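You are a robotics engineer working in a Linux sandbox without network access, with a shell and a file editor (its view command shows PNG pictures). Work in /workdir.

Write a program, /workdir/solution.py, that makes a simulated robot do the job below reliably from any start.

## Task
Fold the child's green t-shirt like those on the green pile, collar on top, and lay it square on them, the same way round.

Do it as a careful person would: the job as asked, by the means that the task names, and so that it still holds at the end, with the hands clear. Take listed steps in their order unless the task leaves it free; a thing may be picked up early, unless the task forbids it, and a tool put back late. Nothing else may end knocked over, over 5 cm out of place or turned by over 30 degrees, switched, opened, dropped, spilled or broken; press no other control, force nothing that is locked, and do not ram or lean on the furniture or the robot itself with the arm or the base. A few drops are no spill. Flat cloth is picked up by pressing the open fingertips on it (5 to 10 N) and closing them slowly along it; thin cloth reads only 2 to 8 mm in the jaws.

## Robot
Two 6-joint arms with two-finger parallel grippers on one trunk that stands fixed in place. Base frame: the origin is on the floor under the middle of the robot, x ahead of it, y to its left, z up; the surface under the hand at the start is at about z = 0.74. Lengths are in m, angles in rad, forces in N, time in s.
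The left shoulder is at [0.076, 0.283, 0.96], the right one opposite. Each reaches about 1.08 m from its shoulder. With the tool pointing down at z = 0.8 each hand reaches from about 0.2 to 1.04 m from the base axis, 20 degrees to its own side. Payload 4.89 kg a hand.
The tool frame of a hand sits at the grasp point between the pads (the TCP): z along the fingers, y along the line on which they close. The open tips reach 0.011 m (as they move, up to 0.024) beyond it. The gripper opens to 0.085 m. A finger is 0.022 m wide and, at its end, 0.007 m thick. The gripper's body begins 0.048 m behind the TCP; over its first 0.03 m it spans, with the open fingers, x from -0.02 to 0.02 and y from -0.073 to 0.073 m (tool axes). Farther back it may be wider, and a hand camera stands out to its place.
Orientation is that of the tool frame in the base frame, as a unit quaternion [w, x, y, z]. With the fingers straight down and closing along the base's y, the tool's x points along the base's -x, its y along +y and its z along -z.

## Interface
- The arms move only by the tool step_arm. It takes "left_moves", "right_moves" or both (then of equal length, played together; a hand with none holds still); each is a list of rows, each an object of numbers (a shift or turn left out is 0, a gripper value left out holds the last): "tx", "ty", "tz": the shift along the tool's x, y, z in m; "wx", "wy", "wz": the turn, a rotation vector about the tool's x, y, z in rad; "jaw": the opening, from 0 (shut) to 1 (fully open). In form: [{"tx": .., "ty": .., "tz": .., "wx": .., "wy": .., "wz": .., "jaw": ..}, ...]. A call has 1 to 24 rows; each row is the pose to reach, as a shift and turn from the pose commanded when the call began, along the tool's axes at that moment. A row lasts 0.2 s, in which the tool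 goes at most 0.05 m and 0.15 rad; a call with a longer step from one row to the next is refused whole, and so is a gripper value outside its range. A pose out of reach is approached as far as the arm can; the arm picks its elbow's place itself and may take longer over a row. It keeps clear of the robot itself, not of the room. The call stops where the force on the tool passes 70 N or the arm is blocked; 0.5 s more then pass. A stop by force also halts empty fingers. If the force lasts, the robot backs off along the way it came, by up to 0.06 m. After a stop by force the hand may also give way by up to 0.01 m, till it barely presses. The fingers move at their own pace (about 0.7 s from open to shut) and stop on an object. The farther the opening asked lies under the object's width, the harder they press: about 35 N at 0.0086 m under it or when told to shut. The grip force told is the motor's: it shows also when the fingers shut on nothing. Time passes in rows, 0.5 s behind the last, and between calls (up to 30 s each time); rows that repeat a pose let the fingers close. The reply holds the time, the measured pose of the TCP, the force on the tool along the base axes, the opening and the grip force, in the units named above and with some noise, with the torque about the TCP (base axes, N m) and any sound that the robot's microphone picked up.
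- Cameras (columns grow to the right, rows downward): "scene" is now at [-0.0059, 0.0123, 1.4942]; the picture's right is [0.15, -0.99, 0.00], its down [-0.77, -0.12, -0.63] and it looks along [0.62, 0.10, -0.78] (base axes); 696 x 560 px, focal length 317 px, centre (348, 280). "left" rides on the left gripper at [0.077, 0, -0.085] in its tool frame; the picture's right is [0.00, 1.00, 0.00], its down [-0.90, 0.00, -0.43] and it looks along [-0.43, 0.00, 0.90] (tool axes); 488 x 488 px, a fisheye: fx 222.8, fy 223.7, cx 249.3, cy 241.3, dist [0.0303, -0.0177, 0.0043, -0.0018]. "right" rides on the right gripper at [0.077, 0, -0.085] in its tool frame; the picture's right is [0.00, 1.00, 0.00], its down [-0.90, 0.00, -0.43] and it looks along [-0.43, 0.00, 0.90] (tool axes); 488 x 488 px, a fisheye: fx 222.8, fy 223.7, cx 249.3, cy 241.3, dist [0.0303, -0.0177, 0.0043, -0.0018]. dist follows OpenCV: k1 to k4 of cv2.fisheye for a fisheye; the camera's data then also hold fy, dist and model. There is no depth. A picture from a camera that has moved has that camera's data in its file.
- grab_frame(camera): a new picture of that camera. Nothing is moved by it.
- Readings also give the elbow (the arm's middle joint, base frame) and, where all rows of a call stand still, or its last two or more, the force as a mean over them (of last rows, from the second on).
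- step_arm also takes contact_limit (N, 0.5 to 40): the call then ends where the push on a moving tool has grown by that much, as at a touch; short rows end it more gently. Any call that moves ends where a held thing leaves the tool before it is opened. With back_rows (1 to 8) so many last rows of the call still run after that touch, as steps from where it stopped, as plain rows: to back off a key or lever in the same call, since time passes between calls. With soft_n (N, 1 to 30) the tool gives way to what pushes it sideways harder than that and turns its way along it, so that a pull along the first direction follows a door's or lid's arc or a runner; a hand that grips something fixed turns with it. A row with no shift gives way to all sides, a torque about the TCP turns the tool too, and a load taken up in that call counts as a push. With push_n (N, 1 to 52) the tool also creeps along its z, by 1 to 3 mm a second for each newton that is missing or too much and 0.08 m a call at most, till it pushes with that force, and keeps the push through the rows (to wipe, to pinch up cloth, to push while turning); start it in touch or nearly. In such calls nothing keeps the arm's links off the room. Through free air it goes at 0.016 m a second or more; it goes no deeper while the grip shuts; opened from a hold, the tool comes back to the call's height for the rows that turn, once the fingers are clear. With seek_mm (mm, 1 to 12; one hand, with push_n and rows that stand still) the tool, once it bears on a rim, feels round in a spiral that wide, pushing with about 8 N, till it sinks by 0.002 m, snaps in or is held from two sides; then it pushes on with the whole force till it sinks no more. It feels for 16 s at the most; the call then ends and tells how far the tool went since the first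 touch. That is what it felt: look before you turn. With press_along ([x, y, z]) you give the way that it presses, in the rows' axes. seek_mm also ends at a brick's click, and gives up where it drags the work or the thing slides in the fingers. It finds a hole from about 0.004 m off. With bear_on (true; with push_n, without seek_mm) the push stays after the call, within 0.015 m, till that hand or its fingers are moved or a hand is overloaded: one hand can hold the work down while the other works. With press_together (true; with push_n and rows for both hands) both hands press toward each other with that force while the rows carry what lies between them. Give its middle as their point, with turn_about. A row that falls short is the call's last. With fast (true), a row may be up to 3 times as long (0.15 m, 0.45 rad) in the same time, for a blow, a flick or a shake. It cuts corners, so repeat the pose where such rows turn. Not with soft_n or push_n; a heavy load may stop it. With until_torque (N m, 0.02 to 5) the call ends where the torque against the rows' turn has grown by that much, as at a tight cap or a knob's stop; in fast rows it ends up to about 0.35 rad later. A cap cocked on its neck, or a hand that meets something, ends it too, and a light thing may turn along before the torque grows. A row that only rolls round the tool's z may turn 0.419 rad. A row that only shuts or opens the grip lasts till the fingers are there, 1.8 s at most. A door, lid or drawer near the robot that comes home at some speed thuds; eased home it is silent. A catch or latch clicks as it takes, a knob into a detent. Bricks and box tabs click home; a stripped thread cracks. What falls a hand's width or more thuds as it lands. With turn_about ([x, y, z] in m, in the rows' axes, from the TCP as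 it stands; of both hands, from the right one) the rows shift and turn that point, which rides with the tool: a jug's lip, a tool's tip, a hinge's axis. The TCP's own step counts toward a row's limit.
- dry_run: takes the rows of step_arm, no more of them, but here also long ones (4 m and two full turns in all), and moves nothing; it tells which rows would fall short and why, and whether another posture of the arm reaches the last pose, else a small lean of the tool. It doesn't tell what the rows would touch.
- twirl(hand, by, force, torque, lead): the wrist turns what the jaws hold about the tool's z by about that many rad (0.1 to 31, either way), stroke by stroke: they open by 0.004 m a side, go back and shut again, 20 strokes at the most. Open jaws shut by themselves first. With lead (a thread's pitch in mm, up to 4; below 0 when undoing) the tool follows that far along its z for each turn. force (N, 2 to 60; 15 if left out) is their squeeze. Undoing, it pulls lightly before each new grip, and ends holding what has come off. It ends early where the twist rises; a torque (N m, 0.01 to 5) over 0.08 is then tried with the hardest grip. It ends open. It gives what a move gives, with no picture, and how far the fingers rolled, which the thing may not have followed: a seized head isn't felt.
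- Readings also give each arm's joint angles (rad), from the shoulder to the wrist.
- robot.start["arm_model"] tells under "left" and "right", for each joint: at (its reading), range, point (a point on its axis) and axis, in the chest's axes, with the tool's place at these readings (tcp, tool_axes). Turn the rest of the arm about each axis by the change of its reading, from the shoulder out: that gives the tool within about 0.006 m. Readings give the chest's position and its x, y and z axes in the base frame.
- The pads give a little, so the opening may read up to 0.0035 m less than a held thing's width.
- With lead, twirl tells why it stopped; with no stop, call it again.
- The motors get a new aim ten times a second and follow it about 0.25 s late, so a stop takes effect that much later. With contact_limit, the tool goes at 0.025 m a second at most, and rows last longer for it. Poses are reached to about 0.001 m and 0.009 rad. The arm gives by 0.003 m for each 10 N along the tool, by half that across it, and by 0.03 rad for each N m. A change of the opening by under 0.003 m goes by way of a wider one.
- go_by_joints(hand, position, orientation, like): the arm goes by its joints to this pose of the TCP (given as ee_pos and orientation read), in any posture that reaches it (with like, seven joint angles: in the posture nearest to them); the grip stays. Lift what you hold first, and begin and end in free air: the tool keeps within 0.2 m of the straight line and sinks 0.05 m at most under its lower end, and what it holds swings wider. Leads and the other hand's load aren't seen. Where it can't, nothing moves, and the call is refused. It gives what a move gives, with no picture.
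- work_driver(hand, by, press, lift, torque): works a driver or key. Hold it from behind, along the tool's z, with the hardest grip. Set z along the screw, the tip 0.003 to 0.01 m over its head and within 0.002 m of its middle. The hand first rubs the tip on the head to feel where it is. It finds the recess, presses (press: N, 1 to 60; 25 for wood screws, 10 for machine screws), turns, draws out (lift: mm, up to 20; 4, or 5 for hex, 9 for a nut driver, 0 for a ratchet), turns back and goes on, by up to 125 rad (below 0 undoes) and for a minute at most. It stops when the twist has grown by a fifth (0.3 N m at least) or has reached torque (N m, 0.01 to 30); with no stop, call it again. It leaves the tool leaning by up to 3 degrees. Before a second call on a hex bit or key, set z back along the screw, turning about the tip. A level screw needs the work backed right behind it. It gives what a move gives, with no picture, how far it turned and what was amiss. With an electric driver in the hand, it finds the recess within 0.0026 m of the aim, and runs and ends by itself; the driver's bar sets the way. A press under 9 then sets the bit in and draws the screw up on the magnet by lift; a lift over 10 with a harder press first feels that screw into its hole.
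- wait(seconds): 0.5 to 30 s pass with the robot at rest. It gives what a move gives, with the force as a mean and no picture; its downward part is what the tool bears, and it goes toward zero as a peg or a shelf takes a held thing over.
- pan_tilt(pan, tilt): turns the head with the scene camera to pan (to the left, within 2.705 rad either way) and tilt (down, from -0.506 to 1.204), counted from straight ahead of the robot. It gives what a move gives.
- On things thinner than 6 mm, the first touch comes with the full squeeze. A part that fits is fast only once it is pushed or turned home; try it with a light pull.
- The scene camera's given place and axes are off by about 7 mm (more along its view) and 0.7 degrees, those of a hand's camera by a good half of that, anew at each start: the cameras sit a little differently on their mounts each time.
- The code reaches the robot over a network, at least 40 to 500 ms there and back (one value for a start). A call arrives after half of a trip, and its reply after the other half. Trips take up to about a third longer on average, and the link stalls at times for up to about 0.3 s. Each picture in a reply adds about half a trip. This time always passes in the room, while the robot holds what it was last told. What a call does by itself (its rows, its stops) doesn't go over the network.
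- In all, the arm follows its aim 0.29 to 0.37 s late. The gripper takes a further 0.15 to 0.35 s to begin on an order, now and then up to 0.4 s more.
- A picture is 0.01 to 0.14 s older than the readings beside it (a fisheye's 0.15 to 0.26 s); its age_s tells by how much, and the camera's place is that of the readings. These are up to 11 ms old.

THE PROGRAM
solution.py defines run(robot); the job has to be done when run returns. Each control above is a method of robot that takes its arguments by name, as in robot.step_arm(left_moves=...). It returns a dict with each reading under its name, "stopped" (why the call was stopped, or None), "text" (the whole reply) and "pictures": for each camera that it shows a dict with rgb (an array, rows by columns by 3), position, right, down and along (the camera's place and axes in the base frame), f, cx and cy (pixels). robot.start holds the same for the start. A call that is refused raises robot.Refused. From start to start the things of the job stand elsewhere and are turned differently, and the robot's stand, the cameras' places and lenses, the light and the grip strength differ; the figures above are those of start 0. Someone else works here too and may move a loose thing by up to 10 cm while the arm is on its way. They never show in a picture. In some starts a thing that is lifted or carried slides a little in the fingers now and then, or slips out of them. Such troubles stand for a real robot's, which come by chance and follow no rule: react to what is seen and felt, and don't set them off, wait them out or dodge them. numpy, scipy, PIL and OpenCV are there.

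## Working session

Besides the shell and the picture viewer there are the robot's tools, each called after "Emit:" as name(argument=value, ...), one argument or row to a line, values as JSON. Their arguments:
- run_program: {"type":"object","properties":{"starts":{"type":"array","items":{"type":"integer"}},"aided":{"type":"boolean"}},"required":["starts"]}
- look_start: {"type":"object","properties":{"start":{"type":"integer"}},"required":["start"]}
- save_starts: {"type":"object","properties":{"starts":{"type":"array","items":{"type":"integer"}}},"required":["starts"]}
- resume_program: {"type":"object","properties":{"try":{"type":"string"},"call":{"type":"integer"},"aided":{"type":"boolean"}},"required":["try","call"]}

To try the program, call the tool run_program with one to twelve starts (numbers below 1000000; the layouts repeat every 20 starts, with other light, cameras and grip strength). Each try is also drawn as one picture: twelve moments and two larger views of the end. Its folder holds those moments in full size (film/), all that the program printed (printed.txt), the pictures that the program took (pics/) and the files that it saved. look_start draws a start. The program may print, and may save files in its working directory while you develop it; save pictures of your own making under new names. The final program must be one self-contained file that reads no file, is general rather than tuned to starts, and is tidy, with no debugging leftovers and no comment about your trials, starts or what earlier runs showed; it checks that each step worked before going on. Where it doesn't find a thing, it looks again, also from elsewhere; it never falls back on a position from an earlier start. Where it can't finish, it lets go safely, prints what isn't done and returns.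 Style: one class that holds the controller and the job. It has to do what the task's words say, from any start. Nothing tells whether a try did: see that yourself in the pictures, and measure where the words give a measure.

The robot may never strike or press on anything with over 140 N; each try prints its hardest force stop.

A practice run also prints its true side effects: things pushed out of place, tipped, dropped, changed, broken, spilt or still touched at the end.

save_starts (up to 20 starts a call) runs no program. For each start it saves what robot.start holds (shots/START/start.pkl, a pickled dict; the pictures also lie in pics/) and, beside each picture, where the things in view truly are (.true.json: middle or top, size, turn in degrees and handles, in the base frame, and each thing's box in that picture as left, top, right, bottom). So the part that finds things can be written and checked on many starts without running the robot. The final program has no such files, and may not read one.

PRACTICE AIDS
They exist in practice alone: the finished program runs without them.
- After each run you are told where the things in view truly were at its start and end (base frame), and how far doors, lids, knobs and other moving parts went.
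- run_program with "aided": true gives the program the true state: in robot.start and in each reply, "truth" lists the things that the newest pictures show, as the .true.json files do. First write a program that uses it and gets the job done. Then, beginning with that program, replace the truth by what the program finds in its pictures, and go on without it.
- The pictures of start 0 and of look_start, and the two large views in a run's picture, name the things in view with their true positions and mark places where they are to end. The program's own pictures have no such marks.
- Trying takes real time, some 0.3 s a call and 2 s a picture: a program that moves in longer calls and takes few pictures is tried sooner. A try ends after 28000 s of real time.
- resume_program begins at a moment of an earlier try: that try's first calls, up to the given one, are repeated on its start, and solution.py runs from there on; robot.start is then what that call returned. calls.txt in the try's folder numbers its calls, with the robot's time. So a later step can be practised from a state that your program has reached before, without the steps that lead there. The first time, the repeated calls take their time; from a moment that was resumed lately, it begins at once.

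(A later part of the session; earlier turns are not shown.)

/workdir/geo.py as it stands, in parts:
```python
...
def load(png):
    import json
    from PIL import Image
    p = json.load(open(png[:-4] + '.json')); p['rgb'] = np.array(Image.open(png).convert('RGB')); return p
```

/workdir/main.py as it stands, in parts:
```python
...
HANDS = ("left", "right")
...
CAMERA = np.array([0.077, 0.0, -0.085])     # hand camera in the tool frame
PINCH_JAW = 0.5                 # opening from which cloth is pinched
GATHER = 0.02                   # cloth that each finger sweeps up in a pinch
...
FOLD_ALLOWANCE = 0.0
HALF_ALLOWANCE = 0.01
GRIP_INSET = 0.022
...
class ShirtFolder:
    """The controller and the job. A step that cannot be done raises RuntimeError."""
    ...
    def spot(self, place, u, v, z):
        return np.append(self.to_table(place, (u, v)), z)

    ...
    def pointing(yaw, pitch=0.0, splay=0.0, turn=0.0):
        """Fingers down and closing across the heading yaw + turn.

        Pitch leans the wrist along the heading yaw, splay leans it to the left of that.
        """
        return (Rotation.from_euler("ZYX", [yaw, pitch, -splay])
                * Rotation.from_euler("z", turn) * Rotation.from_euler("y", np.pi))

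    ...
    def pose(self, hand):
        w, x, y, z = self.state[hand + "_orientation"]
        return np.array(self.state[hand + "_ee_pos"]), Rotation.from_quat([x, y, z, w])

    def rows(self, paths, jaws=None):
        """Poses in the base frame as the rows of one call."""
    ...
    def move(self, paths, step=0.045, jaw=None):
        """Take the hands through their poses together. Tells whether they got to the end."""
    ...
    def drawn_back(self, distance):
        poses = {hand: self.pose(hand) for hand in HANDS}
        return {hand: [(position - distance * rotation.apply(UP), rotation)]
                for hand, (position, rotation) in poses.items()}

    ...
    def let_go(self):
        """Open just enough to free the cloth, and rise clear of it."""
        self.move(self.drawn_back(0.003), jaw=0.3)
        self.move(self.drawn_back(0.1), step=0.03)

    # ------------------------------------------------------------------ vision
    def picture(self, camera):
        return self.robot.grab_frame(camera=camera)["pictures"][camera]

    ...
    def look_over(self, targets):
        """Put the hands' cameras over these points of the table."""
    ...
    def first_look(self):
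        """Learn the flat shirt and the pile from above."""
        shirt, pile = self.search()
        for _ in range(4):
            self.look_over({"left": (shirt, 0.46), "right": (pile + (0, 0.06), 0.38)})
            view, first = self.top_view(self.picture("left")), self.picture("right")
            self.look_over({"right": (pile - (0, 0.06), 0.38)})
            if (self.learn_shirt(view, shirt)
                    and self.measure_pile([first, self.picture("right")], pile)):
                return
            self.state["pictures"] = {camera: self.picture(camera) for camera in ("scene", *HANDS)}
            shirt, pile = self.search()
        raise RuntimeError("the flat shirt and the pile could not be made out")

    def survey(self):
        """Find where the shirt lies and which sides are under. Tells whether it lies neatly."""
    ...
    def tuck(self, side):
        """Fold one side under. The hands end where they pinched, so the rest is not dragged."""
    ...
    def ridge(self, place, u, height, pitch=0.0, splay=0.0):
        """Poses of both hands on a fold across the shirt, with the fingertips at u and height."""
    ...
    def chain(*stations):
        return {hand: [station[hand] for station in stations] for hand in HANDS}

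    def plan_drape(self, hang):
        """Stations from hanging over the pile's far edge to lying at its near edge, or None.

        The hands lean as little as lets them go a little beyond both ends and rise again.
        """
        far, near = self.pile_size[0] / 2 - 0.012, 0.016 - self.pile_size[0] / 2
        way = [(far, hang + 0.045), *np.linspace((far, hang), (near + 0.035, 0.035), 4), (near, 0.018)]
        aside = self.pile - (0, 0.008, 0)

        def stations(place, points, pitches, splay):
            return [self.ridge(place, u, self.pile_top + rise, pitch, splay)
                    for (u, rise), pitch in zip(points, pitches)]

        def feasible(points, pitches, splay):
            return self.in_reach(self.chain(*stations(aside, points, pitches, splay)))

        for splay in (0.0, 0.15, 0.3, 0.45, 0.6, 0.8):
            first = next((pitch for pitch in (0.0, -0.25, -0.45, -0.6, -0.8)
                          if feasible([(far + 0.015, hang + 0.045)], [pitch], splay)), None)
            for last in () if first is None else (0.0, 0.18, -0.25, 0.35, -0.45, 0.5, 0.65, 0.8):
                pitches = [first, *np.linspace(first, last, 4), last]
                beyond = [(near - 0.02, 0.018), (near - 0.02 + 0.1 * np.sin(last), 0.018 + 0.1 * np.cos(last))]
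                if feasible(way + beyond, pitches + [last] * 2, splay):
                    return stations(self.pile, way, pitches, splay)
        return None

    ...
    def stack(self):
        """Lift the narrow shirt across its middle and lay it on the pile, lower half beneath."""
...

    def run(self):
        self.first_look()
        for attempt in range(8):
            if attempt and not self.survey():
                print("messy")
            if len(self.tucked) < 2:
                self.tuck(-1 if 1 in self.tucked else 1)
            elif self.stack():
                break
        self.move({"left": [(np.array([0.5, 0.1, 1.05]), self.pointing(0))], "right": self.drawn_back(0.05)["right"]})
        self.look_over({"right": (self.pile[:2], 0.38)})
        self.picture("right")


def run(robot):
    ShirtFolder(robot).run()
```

View /tmp/a.png

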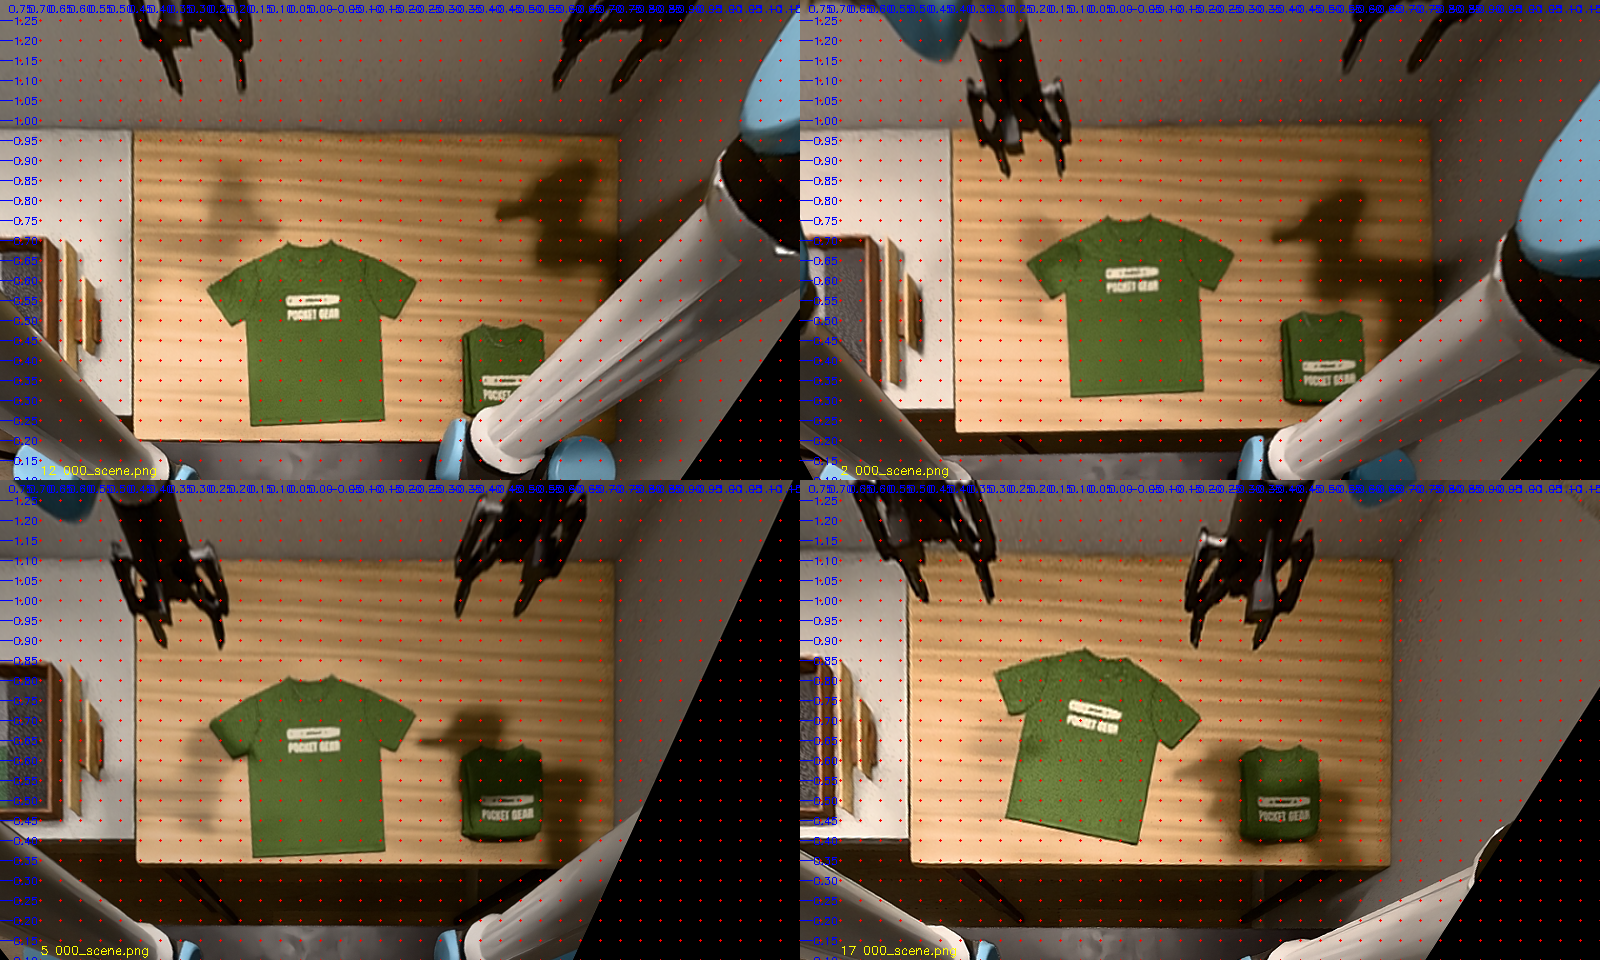

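```bash
cd /workdir && grep -v "^left\|^right\|^chest\|^head\|^ight\|^eft" runs/011_start5/printed.txt | head -20 | cut -c1-300; python3 - <<'E'
import json,glob
for i in range(20):
    t=json.load(open(f'shots/{i}/pics/000_scene.true.json'))
    t=t if isinstance(t,list) else t.get('things',t)
    p=[x for x in t if x['name'].startswith('folded') and x['centre'][2]>0.76]
    s=[x for x in t if x['name']=='green t-shirt']
    print(i,[x['centre'] for x in p],[x['centre'] for x in s])
E
```

```text
-0.3 0.31 ((0.0, 0.0), (0.0, 0.0)) True True False True True False 3.2 [-0.24 -0.28  1.22]
-0.3 0.35 ((0.0, 0.0), (0.18, 0.0)) True True True False True False 3.3 [-0.16 -0.35  1.32]
-0.3 0.4 ((0.0, 0.0), (0.0, 0.0)) True True True False True False 3.2 [-0.18 -0.34  1.3 ]
-0.3 0.45 ((0.0, 0.0), (0.0, 0.0)) True True True False True False 3.1 [-0.11 -0.37  1.35]
-0.3 0.5 ((-0.25, 0.0), (0.0, 0.0)) True True True False True False 3.2 [-0.05 -0.39  1.37]
-0.3 0.56 ((-0.25, 0.0), (0.0, 0.0)) True True True False True False 3.3 [ 0.02 -0.4   1.38]
-0.38 0.31 ((0.0, 0.0), (0.8, 0.0)) True True True False True False 5.3 [ 0.09 -0.42  1.38]
-0.38 0.35 ((0.0, 0.0), (0.0, 0.0)) True True False True False True 3.5 [-0.13 -0.25  1.3 ]
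-0.38 0.4 ((-0.25, 0.0), (0.18, 0.0)) True True True False True False 3.8 [-0.09 -0.33  1.35]
-0.38 0.45 ((-0.25, 0.0), (0.0, 0.0)) True True True False True False 3.6 [-0.1  -0.32  1.34]
-0.38 0.5 ((-0.45, 0.0), (0.0, 0.0)) True True True False True False 3.9 [-0.04 -0.36  1.37]
-0.38 0.56 ((-0.6, 0.0), (0.0, 0.0)) True True True False True False 4.2 [ 0.02 -0.4   1.38]
-0.45 0.31 ((0.0, 0.15), (0.8, 0.15)) True True True False True False 7.3 [ 0.09 -0.43  1.39]
-0.45 0.35 ((-0.45, 0.0), (0.5, 0.0)) True True True False True False 5.1 [ 0.01 -0.38  1.38]
-0.45 0.4 ((-0.6, 0.0), (0.35, 0.0)) True True True False True False 5.0 [ 0.   -0.37  1.38]
-0.45 0.45 ((-0.8, 0.0), (0.0, 0.0)) True True True False True False 4.7 [-0.06 -0.3   1.35]
-0.45 0.5 ((-0.6, 0.15), (0.0, 0.15)) True True True False True False 6.2 [-0.02 -0.35  1.37]
-0.45 0.56 ((-0.6, 0.3), (0.0, 0.3)) True True True False True False 6.7 [ 0.03 -0.39  1.39]
-0.5 0.31 ((-0.45, 0.15), (0.5, 0.15)) True True True False True False 6.6 [-0.   -0.35  1.37]
-0.5 0.35 ((-0.6, 0.15), (0.5, 0.15)) True True True False True False 6.7 [ 0.03 -0.38  1.38]
0 [[0.5, -0.35, 0.771]] [[0.639, 0.088, 0.742]]
1 [[0.4, -0.45, 0.771]] [[0.51, -0.017, 0.742]]
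2 [[0.4, -0.5, 0.771]] [[0.554, -0.041, 0.742]]
3 [[0.4, -0.4, 0.771]] [[0.547, 0.035, 0.742]]
4 [[0.45, -0.45, 0.771]] [[0.613, -0.026, 0.742]]
5 [[0.5, -0.45, 0.771]] [[0.587, 0.008, 0.742]]
6 [[0.4, -0.4, 0.771]] [[0.508, 0.068, 0.742]]
7 [[0.45, -0.3, 0.771]] [[0.609, 0.144, 0.742]]
8 [[0.45, -0.4, 0.771]] [[0.53, 0.006, 0.742]]
9 [[0.4, -0.45, 0.771]] [[0.535, -0.001, 0.742]]
10 [[0.5, -0.349, 0.771]] [[0.642, 0.077, 0.742]]
11 [[0.35, -0.4, 0.771]] [[0.473, 0.063, 0.742]]
12 [[0.35, -0.45, 0.771]] [[0.458, 0.01, 0.742]]
13 [[0.4, -0.45, 0.771]] [[0.515, -0.014, 0.742]]
14 [[0.5, -0.35, 0.771]] [[0.599, 0.085, 0.742]]
15 [[0.35, -0.4, 0.771]] [[0.531, 0.01, 0.742]]
16 [[0.4, -0.4, 0.771]] [[0.511, 0.04, 0.742]]
17 [[0.5, -0.4, 0.771]] [[0.641, 0.063, 0.742]]
18 [[0.4, -0.5, 0.771]] [[0.5, -0.074, 0.742]]
19 [[0.35, -0.4, 0.771]] [[0.509, 0.007, 0.742]]
```

```bash
cd /workdir && cat > e8b.py <<'E'


def run(robot):
    f = ShirtFolder(robot)
    f.pile_size = np.array([0.215, 0.18]); f.pile_top = 0.795
    def in_reach(paths):
        r = robot.dry_run(**f.rows(paths)); print("DRY", [k for k in r if k != "text"], r["text"][:900].replace("\n", " // ")); return "every row is in reach" in r["text"]
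    f.in_reach = in_reach
    for x, y in ((0.35, -0.38), (0.4, -0.38)):
        ok0 = f.move(f.chain(f.ridge(np.array([0.55, 0.0, 0.0]), 0, 1.03)), jaw=0.3)
        f.pile = np.array([x, y, 0.02])
        st = f.plan_drape(0.2)
        a = f.move(f.chain(st[0]), step=0.04)
        print("again from above"); st2 = f.plan_drape(0.2)
        b = f.move(f.chain(*st[1:]), step=0.02); print(b, f.state["text"][:500])
        c = f.move(f.drawn_back(0.1), step=0.03); print(c, f.state["text"][:500])
E
cat main.py e8b.py > solution.py
```

```text
(no output)
```

Emit:
run_program(
  starts=[5],
  aided=true,
)

```text
start 5: the program ran to its end; ended at 27 s after 23 calls; force stops 0; side effects: none; picture: runs/012_start5/film.png
truly, at the start (base frame, m): green t-shirt middle [0.587, 0.008, 0.742], its own corners (two of the hem, then the upper outer ends) [[0.347, 0.163, 0.742], [0.364, -0.17, 0.742], [0.714, -0.238, 0.743], [0.689, 0.266, 0.743]], the middle of its top edge [0.79, 0.019, 0.742], 100% lying open; folded green t-shirt middle [0.5, -0.45, 0.771], turned -89.0 degrees; folded green t-shirt middle [0.51, -0.446, 0.75], turned -91.0 degrees; short divider middle [0.62, 0.548, 0.761], turned 0.0 degrees; divider holder middle [0.62, 0.57, 0.747], turned 0.0 degrees
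truly, at the end (base frame, m): green t-shirt middle [0.587, 0.008, 0.742], its own corners (two of the hem, then the upper outer ends) [[0.347, 0.163, 0.742], [0.364, -0.17, 0.742], [0.714, -0.238, 0.743], [0.689, 0.266, 0.743]], the middle of its top edge [0.79, 0.019, 0.742], 100% lying open; folded green t-shirt middle [0.5, -0.45, 0.771], turned -89.0 degrees; folded green t-shirt middle [0.51, -0.446, 0.75], turned -91.0 degrees
'every row is in reach', 'truth', 'pictures'] every row is in reach
DRY ['stopped', 'left hand would fall short', 'right hand would fall short', 'truth', 'pictures'] left hand would fall short: row 7, 8 (row 7: the arm would meet the other arm; short by 0.004 m and 0.0 rad; another posture of the arm reaches the last pose) // right hand would fall short: row 7, 8 (row 7: the arm would meet the robot's body; short by 0.006 m and 0.0 rad; another posture of the arm reaches the last pose)
DRY ['stopped', 'every row is in reach', 'truth', 'pictures'] every row is in reach
again from above
DRY ['stopped', 'left hand would fall short', 'truth', 'pictures'] left hand would fall short: row 1 (row 1: joint 3 at its end (1 is at the shoulder); short by 0.008 m and 0.087 rad; no clear posture reaches the last pose from here; it does with the tool turned by [-0.367, -0.384, 0.0] rad about the base axes)
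DRY ['stopped', 'every row is in reach', 'truth', 'pictures'] every row is in reach
DRY ['stopped', 'left hand would fall short', 'right hand would fall short', 'truth', 'pictures'] left hand would fall short: row 8 (row 8: the arm would meet the other arm; short by 0.1 m and 0.0 rad; another posture of the arm reaches the last pose) // right hand would fall short: row 7 (row 7: the arm would meet the robot's body; short by 0.004 m and 0.0 rad; another posture of the arm reaches the last pose)
DRY ['stopped', 'every row is in reach', 'truth', 'pictures'] every row is in reach
True time_s: 25.5
left_ee_pos: [0.3113, -0.3204, 0.8366]
left_orientation: [-0.062, 0.697, 0.711, -0.064]
left_force: [0.1, 0.3, -1.0]
left_moment: [-0.04, 0.03, -0.06]
left_width: 0.0255
left_grasp_force: 0.1
left_joint angles: [1.023, 0.866, 0.0, 1.103, 1.878, 1.417, -0.536]
left_elbow: [0.2226, 0.1402, 1.2341]
right_ee_pos: [0.3158, -0.4416, 0.8398]
right_orientation: [0.065, 0.713, -0.696, -0.061]
right_force: [0.5, 0.2, 0.3]
right_moment: [0.01, -0.03, 0.01]
right_width: 0.0258
right_grasp_force
True time_s: 27.3
left_ee_pos: [0.3308, -0.3212, 0.9349]
left_orientation: [-0.062, 0.697, 0.711, -0.064]
left_force: [0.7, -0.5, 0.1]
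left_moment: [0.01, -0.03, -0.01]
left_width: 0.0255
left_grasp_force: 0.1
left_joint angles: [1.004, 0.81, 0.0, 0.942, 1.658, 1.419, -0.555]
left_elbow: [0.2215, 0.1579, 1.2522]
right_ee_pos: [0.3332, -0.4398, 0.9374]
right_orientation: [0.065, 0.713, -0.696, -0.061]
right_force: [-0.4, 0.5, -0.7]
right_moment: [0.04, 0.0, 0.0]
right_width: 0.0258
right_grasp_force:
```

```bash
cd /workdir && cat runs/012_start5/printed.txt | cut -c1-1000
```

```text
DRY ['stopped', 'every row is in reach', 'truth', 'pictures'] every row is in reach
DRY ['stopped', 'every row is in reach', 'truth', 'pictures'] every row is in reach
again from above
DRY ['stopped', 'every row is in reach', 'truth', 'pictures'] every row is in reach
DRY ['stopped', 'left hand would fall short', 'right hand would fall short', 'truth', 'pictures'] left hand would fall short: row 5, 6 (row 5: the arm would meet the other arm; short by 0.012 m and 0.0 rad; no clear posture reaches the last pose from here; it does with the tool turned by [0.0, 0.262, 0.0] rad about the base axes) // right hand would fall short: row 6 (row 6: the arm would meet the other arm; short by 0.031 m and 0.0 rad; no clear posture reaches the last pose from here; it does with the tool turned by [-0.262, 0.0, 0.0] rad about the base axes)
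DRY ['stopped', 'left hand would fall short', 'right hand would fall short', 'truth', 'pictures'] left hand would fall short: row 6, 7 (row 6: the arm would meet the other arm; short by 0.017 m and 0.0 rad; another posture of the arm reaches the last pose) // right hand would fall short: row 6, 7 (row 6: the arm would meet the other arm; short by 0.01 m and 0.0 rad; another posture of the arm reaches the last pose)
DRY ['stopped', 'left hand would fall short', 'right hand would fall short', 'truth', 'pictures'] left hand would fall short: row 5 (row 5: the arm would meet the other arm; short by 0.055 m and 0.052 rad; no clear posture reaches the last pose from here) // right hand would fall short: row 5, 6, 7, 8 (row 5: the arm would meet the other arm; short by 0.048 m and 0.052 rad; no clear posture reaches the last pose from here; it does with the tool turned by [-0.367, 0.367, -0.087] rad about the base axes)
DRY ['stopped', 'every row is in reach', 'truth', 'pictures'] every row is in reach
False time_s: 11.8
left_ee_pos: [0.2973, -0.3199, 0.8585]
left_orientation: [0.0, 0.698, 0.716, -0.002]
left_force: [-0.3, -0.2, -0.4]
left_moment: [0.01, 0.0, 0.02]
left_width: 0.0255
left_grasp_force: 0.1
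left_joint angles: [1.086, 0.801, 0.0, 1.176, 1.977, 1.567, -0.459]
left_elbow: [0.1957, 0.1501, 1.2559]
left hand out of reach, approached as far as the arm can: row 15 (row 15: the arm would meet the other arm; short by 0.005 m and 0.0 rad)
right_ee_pos: [0.2938, -0.4429, 0.8562]
right_orientatio
False time_s: 12.9
left_ee_pos: [0.2974, -0.3199, 0.8586]
left_orientation: [0.0, 0.698, 0.716, -0.002]
left_force: [-0.5, 0.4, -0.5]
left_moment: [-0.02, 0.01, 0.03]
left_width: 0.0255
left_grasp_force: 0.1
left_joint angles: [1.086, 0.801, 0.0, 1.176, 1.977, 1.567, -0.459]
left_elbow: [0.1957, 0.1501, 1.2559]
left hand out of reach, approached as far as the arm can: row 1 (row 1: the arm would meet the other arm; short by 0.025 m and 0.0 rad)
right_ee_pos: [0.2943, -0.4426, 0.8797]
right_orientation
DRY ['stopped', 'left hand would fall short', 'truth', 'pictures'] left hand would fall short: row 1 (row 1: joint 3 at its end (1 is at the shoulder); short by 0.022 m and 0.0 rad; no clear posture reaches the last pose from here)
DRY ['stopped', 'every row is in reach', 'truth', 'pictures'] every row is in reach
DRY ['stopped', 'left hand would fall short', 'right hand would fall short', 'truth', 'pictures'] left hand would fall short: row 7, 8 (row 7: the arm would meet the other arm; short by 0.004 m and 0.0 rad; another posture of the arm reaches the last pose) // right hand would fall short: row 7, 8 (row 7: the arm would meet the robot's body; short by 0.006 m and 0.0 rad; another posture of the arm reaches the last pose)
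DRY ['stopped', 'every row is in reach', 'truth', 'pictures'] every row is in reach
again from above
DRY ['stopped', 'left hand would fall short', 'truth', 'pictures'] left hand would fall short: row 1 (row 1: joint 3 at its end (1 is at the shoulder); short by 0.008 m and 0.087 rad; no clear posture reaches the last pose from here; it does with the tool turned by [-0.367, -0.384, 0.0] rad about the base axes)
DRY ['stopped', 'every row is in reach', 'truth', 'pictures'] every row is in reach
DRY ['stopped', 'left hand would fall short', 'right hand would fall short', 'truth', 'pictures'] left hand would fall short: row 8 (row 8: the arm would meet the other arm; short by 0.1 m and 0.0 rad; another posture of the arm reaches the last pose) // right hand would fall short: row 7 (row 7: the arm would meet the robot's body; short by 0.004 m and 0.0 rad; another posture of the arm reaches the last pose)
DRY ['stopped', 'every row is in reach', 'truth', 'pictures'] every row is in reach
True time_s: 25.5
left_ee_pos: [0.3113, -0.3204, 0.8366]
left_orientation: [-0.062, 0.697, 0.711, -0.064]
left_force: [0.1, 0.3, -1.0]
left_moment: [-0.04, 0.03, -0.06]
left_width: 0.0255
left_grasp_force: 0.1
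left_joint angles: [1.023, 0.866, 0.0, 1.103, 1.878, 1.417, -0.536]
left_elbow: [0.2226, 0.1402, 1.2341]
right_ee_pos: [0.3158, -0.4416, 0.8398]
right_orientation: [0.065, 0.713, -0.696, -0.061]
right_force: [0.5, 0.2, 0.3]
right_moment: [0.01, -0.03, 0.01]
right_width: 0.0258
right_grasp_force
True time_s: 27.3
left_ee_pos: [0.3308, -0.3212, 0.9349]
left_orientation: [-0.062, 0.697, 0.711, -0.064]
left_force: [0.7, -0.5, 0.1]
left_moment: [0.01, -0.03, -0.01]
left_width: 0.0255
left_grasp_force: 0.1
left_joint angles: [1.004, 0.81, 0.0, 0.942, 1.658, 1.419, -0.555]
left_elbow: [0.2215, 0.1579, 1.2522]
right_ee_pos: [0.3332, -0.4398, 0.9374]
right_orientation: [0.065, 0.713, -0.696, -0.061]
right_force: [-0.4, 0.5, -0.7]
right_moment: [0.04, 0.0, 0.0]
right_width: 0.0258
right_grasp_force: 
```

```bash
cd /workdir && cat > e8.py <<'E'


def run(robot):
    f = ShirtFolder(robot)
    f.pile_size = np.array([0.215, 0.18]); f.pile_top = 0.795
    orig = f.ridge; seen = []
    def ridge(place, u, h, pitch=0.0, splay=0.0):
        seen.append((round(float(pitch), 2), splay)); return orig(place, u, h, pitch, splay)
    f.ridge = ridge
    for y in (-0.3, -0.35, -0.4, -0.45, -0.5):
        for x in (0.31, 0.34, 0.36, 0.39, 0.41, 0.45):
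            ok0 = f.move(f.chain(orig(np.array([0.55, 0.0, 0.0]), 0, 1.03)), jaw=0.1)
            f.pile = np.array([x, y, 0.02]); t0 = f.state["time_s"]
            st = f.plan_drape(0.2)
            if st is None:
                print(y, x, "none", ok0, flush=True); continue
            lean = seen[-6], seen[-1]
            a = f.move(f.chain(st[0]), step=0.04); t1 = f.state["time_s"]
            st = f.plan_drape(0.2)
            if st is None:
                print(y, x, "none 2", ok0, flush=True); continue
            lean2 = seen[-6], seen[-1]
            b = f.move(f.chain(*st), step=0.02); tb = "out of reach" in f.state["text"]
            f.move(f.drawn_back(0.003), jaw=0.3)
            c = f.move(f.drawn_back(0.1), step=0.03); tc = "out of reach" in f.state["text"]
            print(y, x, lean, lean2, ok0, a, b, tb, c, tc, "%.1f" % (t1 - t0), flush=True)
E
cat main.py e8.py > solution.py
```

```text
(no output)
```

Emit:
run_program(
  starts=[5],
  aided=true,
)

```text
start 5: the program ran to its end; ended at 530 s after 561 calls; force stops 0; side effects: none; picture: runs/013_start5/film.png
truly, at the start (base frame, m): green t-shirt middle [0.587, 0.008, 0.742], its own corners (two of the hem, then the upper outer ends) [[0.347, 0.163, 0.742], [0.364, -0.17, 0.742], [0.714, -0.238, 0.743], [0.689, 0.266, 0.743]], the middle of its top edge [0.79, 0.019, 0.742], 100% lying open; folded green t-shirt middle [0.5, -0.45, 0.771], turned -89.0 degrees; folded green t-shirt middle [0.51, -0.446, 0.75], turned -91.0 degrees; short divider middle [0.62, 0.548, 0.761], turned 0.0 degrees; divider holder middle [0.62, 0.57, 0.747], turned 0.0 degrees
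truly, at the end (base frame, m): green t-shirt middle [0.587, 0.008, 0.742], its own corners (two of the hem, then the upper outer ends) [[0.347, 0.163, 0.742], [0.364, -0.17, 0.742], [0.714, -0.238, 0.743], [0.689, 0.266, 0.743]], the middle of its top edge [0.79, 0.019, 0.742], 100% lying open; folded green t-shirt middle [0.5, -0.45, 0.771], turned -89.0 degrees; folded green t-shirt middle [0.51, -0.446, 0.75], turned -91.0 degrees
, (0.0, 0.0)) ((0.0, 0.0), (0.0, 0.0)) True True True False True False 3.0
-0.35 0.31 ((0.0, 0.0), (0.8, 0.0)) ((0.0, 0.0), (0.65, 0.0)) True True True False True False 4.8
-0.35 0.34 ((0.0, 0.0), (0.35, 0.0)) ((0.0, 0.0), (0.5, 0.0)) True True True False True False 4.1
-0.35 0.36 ((0.0, 0.0), (0.35, 0.0)) ((0.0, 0.0), (0.35, 0.0)) True True True False True False 4.9
-0.35 0.39 ((0.0, 0.0), (0.18, 0.0)) ((0.0, 0.0), (0.18, 0.0)) True True True False True False 3.4
-0.35 0.41 ((0.0, 0.0), (0.0, 0.0)) ((0.0, 0.0), (0.0, 0.0)) True True True False True False 3.2
-0.35 0.45 ((-0.25, 0.0), (0.0, 0.0)) ((-0.25, 0.0), (0.0, 0.0)) True True True False True False 3.4
-0.4 0.31 ((0.0, 0.0), (0.8, 0.0)) ((0.0, 0.0), (0.18, 0.0)) True True False False True False 5.1
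-0.4 0.34 ((-0.25, 0.0), (0.5, 0.0)) ((-0.25, 0.0), (0.5, 0.0)) True True True False True False 4.7
-0.4 0.36 ((-0.25, 0.0), (0.5, 0.0)) ((-0.25, 0.0), (0.35, 0.0)) True True True False True False 4.9
-0.4 0.39 ((-0.25, 0.0), (0.18, 0.0)) ((-0.25, 0.0), (0.18, 0.0)) True True True False True False 4.0
-0.4 0.41 ((-0.25, 0.0), (0.18, 0.0)) ((-0.25, 0.0), (0.18, 0.0)) True True True False True False 4.3
-0.4 0.45 ((-0.45, 0.0), (0.0, 0.0)) ((-0.45, 0.0), (0.0, 0.0)) True True True False True False 4.0
-0.45 0.31 ((0.0, 0.15), (0.18, 0.15)) ((0.0, 0.15), (0.5, 0.15)) True True False True True False 4.9
-0.45 0.34 ((-0.45, 0.0), (0.5, 0.0)) ((-0.45, 0.0), (0.5, 0.0)) True True True False True False 5.1
-0.45 0.36 ((-0.45, 0.0), (0.35, 0.0)) ((-0.45, 0.0), (0.35, 0.0)) True True True False True False 4.8
-0.45 0.39 ((-0.6, 0.0), (0.35, 0.0)) ((-0.6, 0.0), (0.18, 0.0)) True True True False True False 5.0
-0.45 0.41 ((-0.6, 0.0), (0.18, 0.0)) ((-0.6, 0.0), (0.18, 0.0)) True True True False True False 4.6
-0.45 0.45 ((-0.8, 0.0), (0.0, 0.0)) ((-0.8, 0.0), (0.0, 0.0)) True True True False True False 4.7
-0.5 0.31 ((-0.45, 0.15), (0.5, 0.15)) ((-0.45, 0.15), (0.65, 0.15)) True True True False True False 6.5
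-0.5 0.34 ((-0.6, 0.15), (0.5, 0.15)) ((-0.45, 0.15), (0.35, 0.15)) True True True False True False 6.6
-0.5 0.36 ((-0.6, 0.15), (0.35, 0.15)) ((-0.6, 0.15), (0.35, 0.15)) True True True False True False 7.1
-0.5 0.39 ((-0.6, 0.15), (0.35, 0.15)) ((-0.6, 0.15), (0.18, 0.15)) True True True False True False 6.1
-0.5 0.41 ((-0.8, 0.15), (0.18, 0.15)) ((-0.8, 0.15), (0.18, 0.15)) True True True False True False 6.1
-0.5 0.45 ((-0.8, 0.15), (0.0, 0.15)) ((-0.8, 0.15), (0.0, 0.15)) True True True False True False 5.7
```

```bash
cd /workdir && head -12 runs/013_start5/printed.txt | cut -c1-200
```

```text
-0.3 0.31 ((0.0, 0.0), (0.5, 0.0)) ((0.0, 0.0), (0.35, 0.0)) True True True False True False 4.5
-0.3 0.34 ((0.0, 0.0), (0.35, 0.0)) ((0.0, 0.0), (0.35, 0.0)) True True True False True False 4.6
-0.3 0.36 ((0.0, 0.0), (0.18, 0.0)) ((0.0, 0.0), (0.18, 0.0)) True True True False True False 3.5
-0.3 0.39 ((0.0, 0.0), (0.18, 0.0)) ((0.0, 0.0), (0.18, 0.0)) True True True False True False 3.2
-0.3 0.41 ((0.0, 0.0), (0.0, 0.0)) ((0.0, 0.0), (0.0, 0.0)) True True True False True False 4.3
-0.3 0.45 ((0.0, 0.0), (0.0, 0.0)) ((0.0, 0.0), (0.0, 0.0)) True True True False True False 3.0
-0.35 0.31 ((0.0, 0.0), (0.8, 0.0)) ((0.0, 0.0), (0.65, 0.0)) True True True False True False 4.8
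-0.35 0.34 ((0.0, 0.0), (0.35, 0.0)) ((0.0, 0.0), (0.5, 0.0)) True True True False True False 4.1
-0.35 0.36 ((0.0, 0.0), (0.35, 0.0)) ((0.0, 0.0), (0.35, 0.0)) True True True False True False 4.9
-0.35 0.39 ((0.0, 0.0), (0.18, 0.0)) ((0.0, 0.0), (0.18, 0.0)) True True True False True False 3.4
-0.35 0.41 ((0.0, 0.0), (0.0, 0.0)) ((0.0, 0.0), (0.0, 0.0)) True True True False True False 3.2
-0.35 0.45 ((-0.25, 0.0), (0.0, 0.0)) ((-0.25, 0.0), (0.0, 0.0)) True True True False True False 3.4
```

```bash
cd /workdir && python3 - <<'E'
s=open('main.py').read()
s=s.replace('''            for last in () if first is None else (0.0, 0.18, -0.25, 0.35, -0.45, 0.5, 0.65, 0.8):
''','''            for last in () if first is None else (max(least, 0.0), max(least, -0.3), max(least, 0.0) + 0.2):
''')
s=s.replace('''        aside = self.pile - (0, 0.008, 0)
''','''        aside = self.pile - (0, 0.008, 0)
        least = np.arcsin(np.clip((SHOULDER_CLEAR - self.spot(self.pile, near, 0, 0)[0]) / BODY, -1, 0.75))
''')
s=s.replace('''(near - 0.02, 0.018), (near - 0.02 + 0.1''','''(near - 0.008, 0.018), (near - 0.008 + 0.1''')
s=s.replace('''PINCH_JAW = 0.5 ''','''BODY = 0.17                     # bulk of a gripper behind its fingertips
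SHOULDER_CLEAR = 0.335          # least x at which that bulk passes the other arm's shoulder
PINCH_JAW = 0.5 ''')
s=s.replace("HALF_ALLOWANCE = 0.01","HALF_ALLOWANCE = 0.0")
s=s.replace('''        self.move(self.drawn_back(0.1), step=0.03)
''','''        if not self.move(self.drawn_back(0.1), step=0.03):
            for hand in HANDS[::-1]:
                position, rotation = self.pose(hand)
                self.move({hand: [(position + (0.06, 0, 0.08), rotation)]}, step=0.03)
''')
s=s.replace('''"right": (pile + (0, 0.06), 0.38)})''','''"right": (pile + (0, 0.1), 0.38)})''').replace('''"right": (pile - (0, 0.06), 0.38)})''','''"right": (pile - (0, 0.02), 0.38)})''')
a=s.index("    def run(self):"); b=s.index("def run(robot):")
s=s[:a]+'''    def run(self):
        try:
            self.first_look()
            for attempt in range(8):
                if attempt and not self.survey():
                    raise RuntimeError("the shirt is rumpled")
                if len(self.tucked) < 2:
                    self.tuck(-1 if 1 in self.tucked else 1)
                elif self.stack():
                    break
            self.move({"left": [(np.array([0.5, 0.1, 1.05]), self.pointing(0))], "right": self.drawn_back(0.05)["right"]})
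            self.look_over({"right": (self.pile[:2], 0.38)})
            self.picture("right")
        except (RuntimeError, self.robot.Refused) as trouble:
            print("Not done:", trouble)


'''+s[b:]
open('main.py','w').write(s)
E
cat main.py dev.py > solution.py
```

```text
(no output)
```

Emit:
run_program(
  starts=[100,101,102,103,104,106,107,108,111,112,117,118],
  aided=true,
)

```text
start 100: the program ran to its end; ended at 87 s after 52 calls; force stops 0; side effects: none; picture: runs/014_start100/film.png
truly, at the start (base frame, m): green t-shirt middle [0.639, 0.088, 0.742], its own corners (two of the hem, then the upper outer ends) [[0.382, 0.212, 0.742], [0.44, -0.116, 0.742], [0.795, -0.141, 0.743], [0.708, 0.356, 0.743]], the middle of its top edge [0.839, 0.123, 0.742], 100% lying open; folded green t-shirt middle [0.5, -0.35, 0.771], turned -89.0 degrees; folded green t-shirt middle [0.51, -0.346, 0.75], turned -91.0 degrees; short divider middle [0.62, 0.648, 0.761], turned 0.0 degrees; divider holder middle [0.62, 0.67, 0.747], turned 0.0 degrees
truly, at the end (base frame, m): green t-shirt middle [0.491, -0.355, 0.796], its own corners (two of the hem, then the upper outer ends) [[0.582, -0.298, 0.785], [0.576, -0.417, 0.794], [0.565, -0.336, 0.79], [0.521, -0.374, 0.787]], the middle of its top edge [0.596, -0.346, 0.783], 26% lying open; folded green t-shirt middle [0.5, -0.35, 0.771], turned -89.0 degrees; folded green t-shirt middle [0.51, -0.346, 0.75], turned -91.0 degrees

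<< survey -> True shirt [0.4002 0.0495 0.1825] {1, -1} pile [ 0.4952 -0.3492  0.032 ] [0.2091 0.1758] 0.7729815579261544
>> stack []
   #34 step t=53.0 real=379  | l [0.623 0.151 0.77 ] Fz1.6 w0.0425 g0 | r [0.64  0.036 0.769] Fz0.2 w0.0424 g0 
   #35 step t=54.7 real=392  | l [0.623 0.151 0.767] Fz4.1 w0.0425 g0 | r [0.641 0.037 0.766] Fz5.7 w0.0427 g1 
   #36 pic left
      truth green t-shirt [0.64, 0.092, 0.747] [[0.412, 0.064, 0.742], [0.417, 0.038, 0.742], [0.746, 0.132, 0.745], [0.75, 0.082, 0.741]] [0.832, 0.126, 0.756] 0.767
   #37 pic right
<< shirt_still_there -> True
   #38 step t=63.7 real=526  | l [0.624 0.151 0.768] Fz6.8 w0.0069 g7 | r [0.642 0.037 0.769] Fz5.6 w0.0076 g8 
<< pinch -> True
   #39 step t=66.6 real=563  | l [0.62  0.15  1.059] Fz0.2 w0.0062 g5 | r [0.641 0.037 1.058] Fz0.1 w0.0074 g7 
   #40 dry left hand would fall short: row 1 (row 1: joint 3 at its end (1 is at the shoulder); short by 0.058 m and 0.01
   #41 dry every row is in reach
   #42 dry every row is in reach
   #43 step t=70.9 real=601  | l [ 0.581 -0.29   1.061] Fz-0.5 w0.0062 g4 | r [ 0.584 -0.406  1.059] Fz0.1 w0.0067 g5 
   #44 pic left
      truth green t-shirt [0.592, -0.352, 0.944] [[0.587, -0.298, 0.82], [0.587, -0.415, 0.822], [0.601, -0.332, 0.878], [0.581, -0.371, 0.9]] [0.616, -0.346, 0.847] 1.053
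   #45 pic right
      truth green t-shirt [0.592, -0.352, 0.944] [[0.585, -0.298, 0.82], [0.586, -0.415, 0.822], [0.6, -0.332, 0.878], [0.58, -0.372, 0.9]] [0.615, -0.347, 0.847] 1.053
<< fit -> [ 0.4964 -0.3451  0.0488]
<< pile_moved -> False
   #46 step t=76.7 real=677  | l [ 0.408 -0.295  0.817] Fz7.8 w0.0045 g40 | r [ 0.412 -0.409  0.818] Fz1.3 w0.0067 g6 
   #47 step t=78.4 real=702  | l [ 0.406 -0.295  0.816] Fz1.1 w0.0251 g0 | r [ 0.41  -0.408  0.82 ] Fz-0.6 w0.0258 g0 
   #48 step t=80.0 real=714  | l [ 0.406 -0.294  0.918] Fz-0.2 w0.0251 g0 | r [ 0.41  -0.408  0.92 ] Fz-0.2 w0.0258 g0 
<< stack -> True shirt [0.4002 0.0495 0.1825] {1, -1} pile [ 0.4952 -0.3492  0.032 ] [0.2091 0.1758] 0.7729815579261544
   #49 step t=83.3 real=717  | l [0.501 0.099 1.049] Fz-0.7 w0.0251 g0 | r [ 0.41  -0.409  0.969] Fz0.8 w0.0258 g0 
   #50 dry every row is in reach
   #51 step t=86.8 real=721  | l [0.501 0.099 1.049] Fz0.2 w0.0251 g0 | r [ 0.573 -0.35   1.035] Fz0.0 w0.0853 g0 
   #52 pic right
      truth green t-shirt [0.491, -0.355, 0.796] [[0.582, -0.298, 0.785], [0.576, -0.417, 0.794], [0.565, -0.336, 0.79], [0.521, -0.374, 0.787]] [0.596, -0.346, 0.783] 0.82

start 101: the program ran to its end; ended at 88 s after 54 calls; force stops 0; side effects: none; picture: runs/014_start101/film.png
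truly, at the start (base frame, m): green t-shirt middle [0.51, -0.017, 0.742], its own corners (two of the hem, then the upper outer ends) [[0.303, 0.18, 0.742], [0.258, -0.15, 0.742], [0.59, -0.282, 0.743], [0.658, 0.218, 0.743]], the middle of its top edge [0.711, -0.044, 0.742], 100% lying open; folded green t-shirt middle [0.4, -0.45, 0.771], turned -89.0 degrees; folded green t-shirt middle [0.41, -0.445, 0.75], turned -91.0 degrees
truly, at the end (base frame, m): green t-shirt middle [0.384, -0.449, 0.796], its own corners (two of the hem, then the upper outer ends) [[0.488, -0.417, 0.786], [0.487, -0.49, 0.797], [0.443, -0.436, 0.798], [0.405, -0.403, 0.791]], the middle of its top edge [0.478, -0.43, 0.804], 25% lying open; folded green t-shirt middle [0.4, -0.45, 0.771], turned -89.0 degrees; folded green t-shirt middle [0.41, -0.445, 0.75], turned -91.0 degrees
19  | l [0.526 0.032 0.766] Fz7.9 w0.0426 g1 | r [ 0.509 -0.082  0.767] Fz6.4 w0.0428 g1 
   #36 pic left
      truth green t-shirt [0.511, -0.02, 0.748] [[0.283, 0.019, 0.742], [0.28, -0.014, 0.742], [0.628, -0.03, 0.754], [0.636, 0.028, 0.741]] [0.708, -0.037, 0.747] 0.769
   #37 pic right
<< shirt_still_there -> True
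   #38 step t=64.2 real=492  | l [0.528 0.031 0.769] Fz7.7 w0.0074 g18 | r [ 0.511 -0.081  0.769] Fz6.9 w0.0058 g13 
<< pinch -> True
   #39 step t=67.1 real=534  | l [0.523 0.031 1.06 ] Fz-0.9 w0.0074 g18 | r [ 0.508 -0.082  1.06 ] Fz0.2 w0.0052 g12 
   #40 dry left hand would fall short: row 1 (row 1: joint 3 at its end (1 is at the shoulder); short by 0.09 m and 0.035
   #41 dry left hand would fall short: row 1 (row 1: joint 3 at its end (1 is at the shoulder); short by 0.049 m and 0.03
   #42 dry left hand would fall short: row 1 (row 1: joint 3 at its end (1 is at the shoulder); short by 0.016 m and 0.01
   #43 dry every row is in reach
   #44 dry every row is in reach
   #45 step t=71.6 real=583  | l [ 0.47  -0.391  1.056] Fz-0.6 w0.0068 g17 | r [ 0.474 -0.504  1.058] Fz-0.5 w0.0045 g20 
   #46 pic left
      truth green t-shirt [0.495, -0.446, 0.953] [[0.488, -0.419, 0.81], [0.502, -0.482, 0.818], [0.508, -0.431, 0.904], [0.491, -0.401, 0.927]] [0.524, -0.433, 0.872] 1.054
   #47 pic right
      truth green t-shirt [0.495, -0.446, 0.953] [[0.485, -0.418, 0.81], [0.5, -0.482, 0.818], [0.508, -0.431, 0.904], [0.49, -0.401, 0.927]] [0.525, -0.433, 0.872] 1.054
<< fit -> [ 0.3978 -0.4536  0.0346]
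<< pile_moved -> False
   #48 step t=76.9 real=663  | l [ 0.307 -0.399  0.822] Fz0.7 w0.0068 g17 | r [ 0.311 -0.511  0.821] Fz2.3 w0.0040 g20 
   #49 step t=78.6 real=685  | l [ 0.307 -0.399  0.824] Fz0.8 w0.0257 g0 | r [ 0.311 -0.511  0.823] Fz-0.5 w0.0261 g0 
   #50 step t=80.3 real=699  | l [ 0.326 -0.398  0.923] Fz0.1 w0.0257 g0 | r [ 0.328 -0.51   0.921] Fz-0.5 w0.0261 g0 
<< stack -> True shirt [ 0.2885  0.0061 -0.1352] {1, -1} pile [ 0.3923 -0.4515  0.035 ] [0.2075 0.1732] 0.778462438278867
   #51 step t=83.8 real=701  | l [0.502 0.1   1.048] Fz-0.7 w0.0259 g0 | r [ 0.338 -0.511  0.971] Fz0.1 w0.0261 g0 
   #52 dry every row is in reach
   #53 step t=87.5 real=706  | l [0.502 0.1   1.048] Fz-0.9 w0.0259 g0 | r [ 0.47  -0.451  1.035] Fz0.2 w0.0851 g0 
   #54 pic right
      truth green t-shirt [0.384, -0.449, 0.796] [[0.488, -0.417, 0.786], [0.487, -0.49, 0.797], [0.443, -0.436, 0.798], [0.405, -0.403, 0.791]] [0.478, -0.43, 0.804] 0.819

start 102: the program ran to its end; ended at 109 s after 59 calls; force stops 0; side effects: none; picture: runs/014_start102/film.png
truly, at the start (base frame, m): green t-shirt middle [0.554, -0.041, 0.742], its own corners (two of the hem, then the upper outer ends) [[0.317, 0.118, 0.742], [0.329, -0.215, 0.742], [0.678, -0.289, 0.743], [0.66, 0.215, 0.743]], the middle of its top edge [0.757, -0.034, 0.742], 100% lying open; folded green t-shirt middle [0.4, -0.5, 0.771], turned -89.0 degrees; folded green t-shirt middle [0.41, -0.496, 0.75], turned -91.0 degrees
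truly, at the end (base frame, m): green t-shirt middle [0.377, -0.5, 0.798], its own corners (two of the hem, then the upper outer ends) [[0.457, -0.471, 0.792], [0.451, -0.6, 0.786], [0.446, -0.508, 0.789], [0.425, -0.502, 0.788]], the middle of its top edge [0.478, -0.484, 0.784], 27% lying open; folded green t-shirt middle [0.399, -0.5, 0.771], turned -89.0 degrees; folded green t-shirt middle [0.41, -0.496, 0.75], turned -91.0 degrees
short by 0.128 m and 0.0 
   #41 dry left hand would fall short: row 1 (row 1: joint 3 at its end (1 is at the shoulder); short by 0.091 m and 0.03
   #42 dry left hand would fall short: row 1 (row 1: joint 3 at its end (1 is at the shoulder); short by 0.059 m and 0.07
   #43 dry left hand would fall short: row 1 (row 1: joint 3 at its end (1 is at the shoulder); short by 0.038 m and 0.03
   #44 dry left hand would fall short: row 1 (row 1: joint 3 at its end (1 is at the shoulder); short by 0.012 m and 0.01
   #45 dry left hand would fall short: row 1 (row 1: joint 3 at its end (1 is at the shoulder); short by 0.088 m and 0.03
   #46 dry left hand would fall short: row 1 (row 1: joint 3 at its end (1 is at the shoulder); short by 0.046 m and 0.01
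   #47 dry left hand would fall short: row 1 (row 1: joint 3 at its end (1 is at the shoulder); short by 0.012 m and 0.0 
   #48 dry every row is in reach
   #49 dry every row is in reach
   #50 step t=90.2 real=755  | l [ 0.473 -0.432  1.035] Fz-0.8 w0.0077 g8 | r [ 0.477 -0.56   1.042] Fz0.6 w0.0060 g3 
   #51 pic left
      truth green t-shirt [0.493, -0.498, 0.926] [[0.474, -0.47, 0.808], [0.483, -0.583, 0.814], [0.506, -0.501, 0.862], [0.484, -0.505, 0.867]] [0.524, -0.487, 0.828] 1.033
   #52 pic right
      truth green t-shirt [0.493, -0.498, 0.926] [[0.475, -0.469, 0.808], [0.484, -0.582, 0.814], [0.507, -0.501, 0.862], [0.485, -0.504, 0.867]] [0.526, -0.487, 0.829] 1.033
<< fit -> [ 0.3968 -0.5002  0.0325]
<< pile_moved -> False
   #53 step t=96.3 real=833  | l [ 0.297 -0.44   0.815] Fz7.1 w0.0072 g7 | r [ 0.305 -0.564  0.813] Fz17.9 w0.0039 g31 
   #54 step t=98.2 real=850  | l [ 0.298 -0.44   0.814] Fz2.4 w0.0257 g0 | r [ 0.305 -0.564  0.812] Fz4.1 w0.0267 g0 
   #55 step t=100.7 real=860  | l [ 0.321 -0.421  0.912] Fz-0.1 w0.0250 g0 | r [ 0.329 -0.569  0.91 ] Fz0.7 w0.0252 g0 
<< stack -> True shirt [ 0.326  -0.0521  0.0477] {1, -1} pile [ 0.3922 -0.5013  0.0297] [0.2197 0.1853] 0.768487278744011
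   #56 step t=104.3 real=862  | l [0.5   0.098 1.049] Fz0.0 w0.0250 g0 | r [ 0.339 -0.566  0.959] Fz0.1 w0.0252 g0 
   #57 dry every row is in reach
   #58 step t=108.3 real=866  | l [0.5   0.098 1.049] Fz-0.2 w0.0250 g0 | r [ 0.47  -0.5    1.034] Fz0.9 w0.0854 g0 
   #59 pic right
      truth green t-shirt [0.377, -0.5, 0.798] [[0.457, -0.471, 0.792], [0.451, -0.6, 0.786], [0.446, -0.508, 0.789], [0.425, -0.502, 0.788]] [0.478, -0.484, 0.784] 0.824
      truth folded green t-shirt [0.399, -0.5, 0.771] -89.0

start 103: the program ran to its end; ended at 90 s after 52 calls; force stops 0; side effects: none; picture: runs/014_start103/film.png
truly, at the start (base frame, m): green t-shirt middle [0.547, 0.035, 0.742], its own corners (two of the hem, then the upper outer ends) [[0.325, 0.213, 0.742], [0.307, -0.119, 0.742], [0.648, -0.223, 0.743], [0.675, 0.28, 0.743]], the middle of its top edge [0.75, 0.024, 0.742], 100% lying open; folded green t-shirt middle [0.4, -0.4, 0.771], turned -89.0 degrees; short divider middle [0.52, 0.598, 0.761], turned 0.0 degrees; folded green t-shirt middle [0.41, -0.396, 0.75], turned -91.0 degrees; divider holder middle [0.52, 0.62, 0.747], turned 0.0 degrees
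truly, at the end (base frame, m): green t-shirt middle [0.383, -0.399, 0.794], its own corners (two of the hem, then the upper outer ends) [[0.462, -0.358, 0.789], [0.456, -0.44, 0.795], [0.442, -0.37, 0.796], [0.444, -0.395, 0.786]], the middle of its top edge [0.498, -0.397, 0.783], 30% lying open; folded green t-shirt middle [0.4, -0.4, 0.771], turned -89.0 degrees; folded green t-shirt middle [0.41, -0.396, 0.75], turned -91.0 degrees
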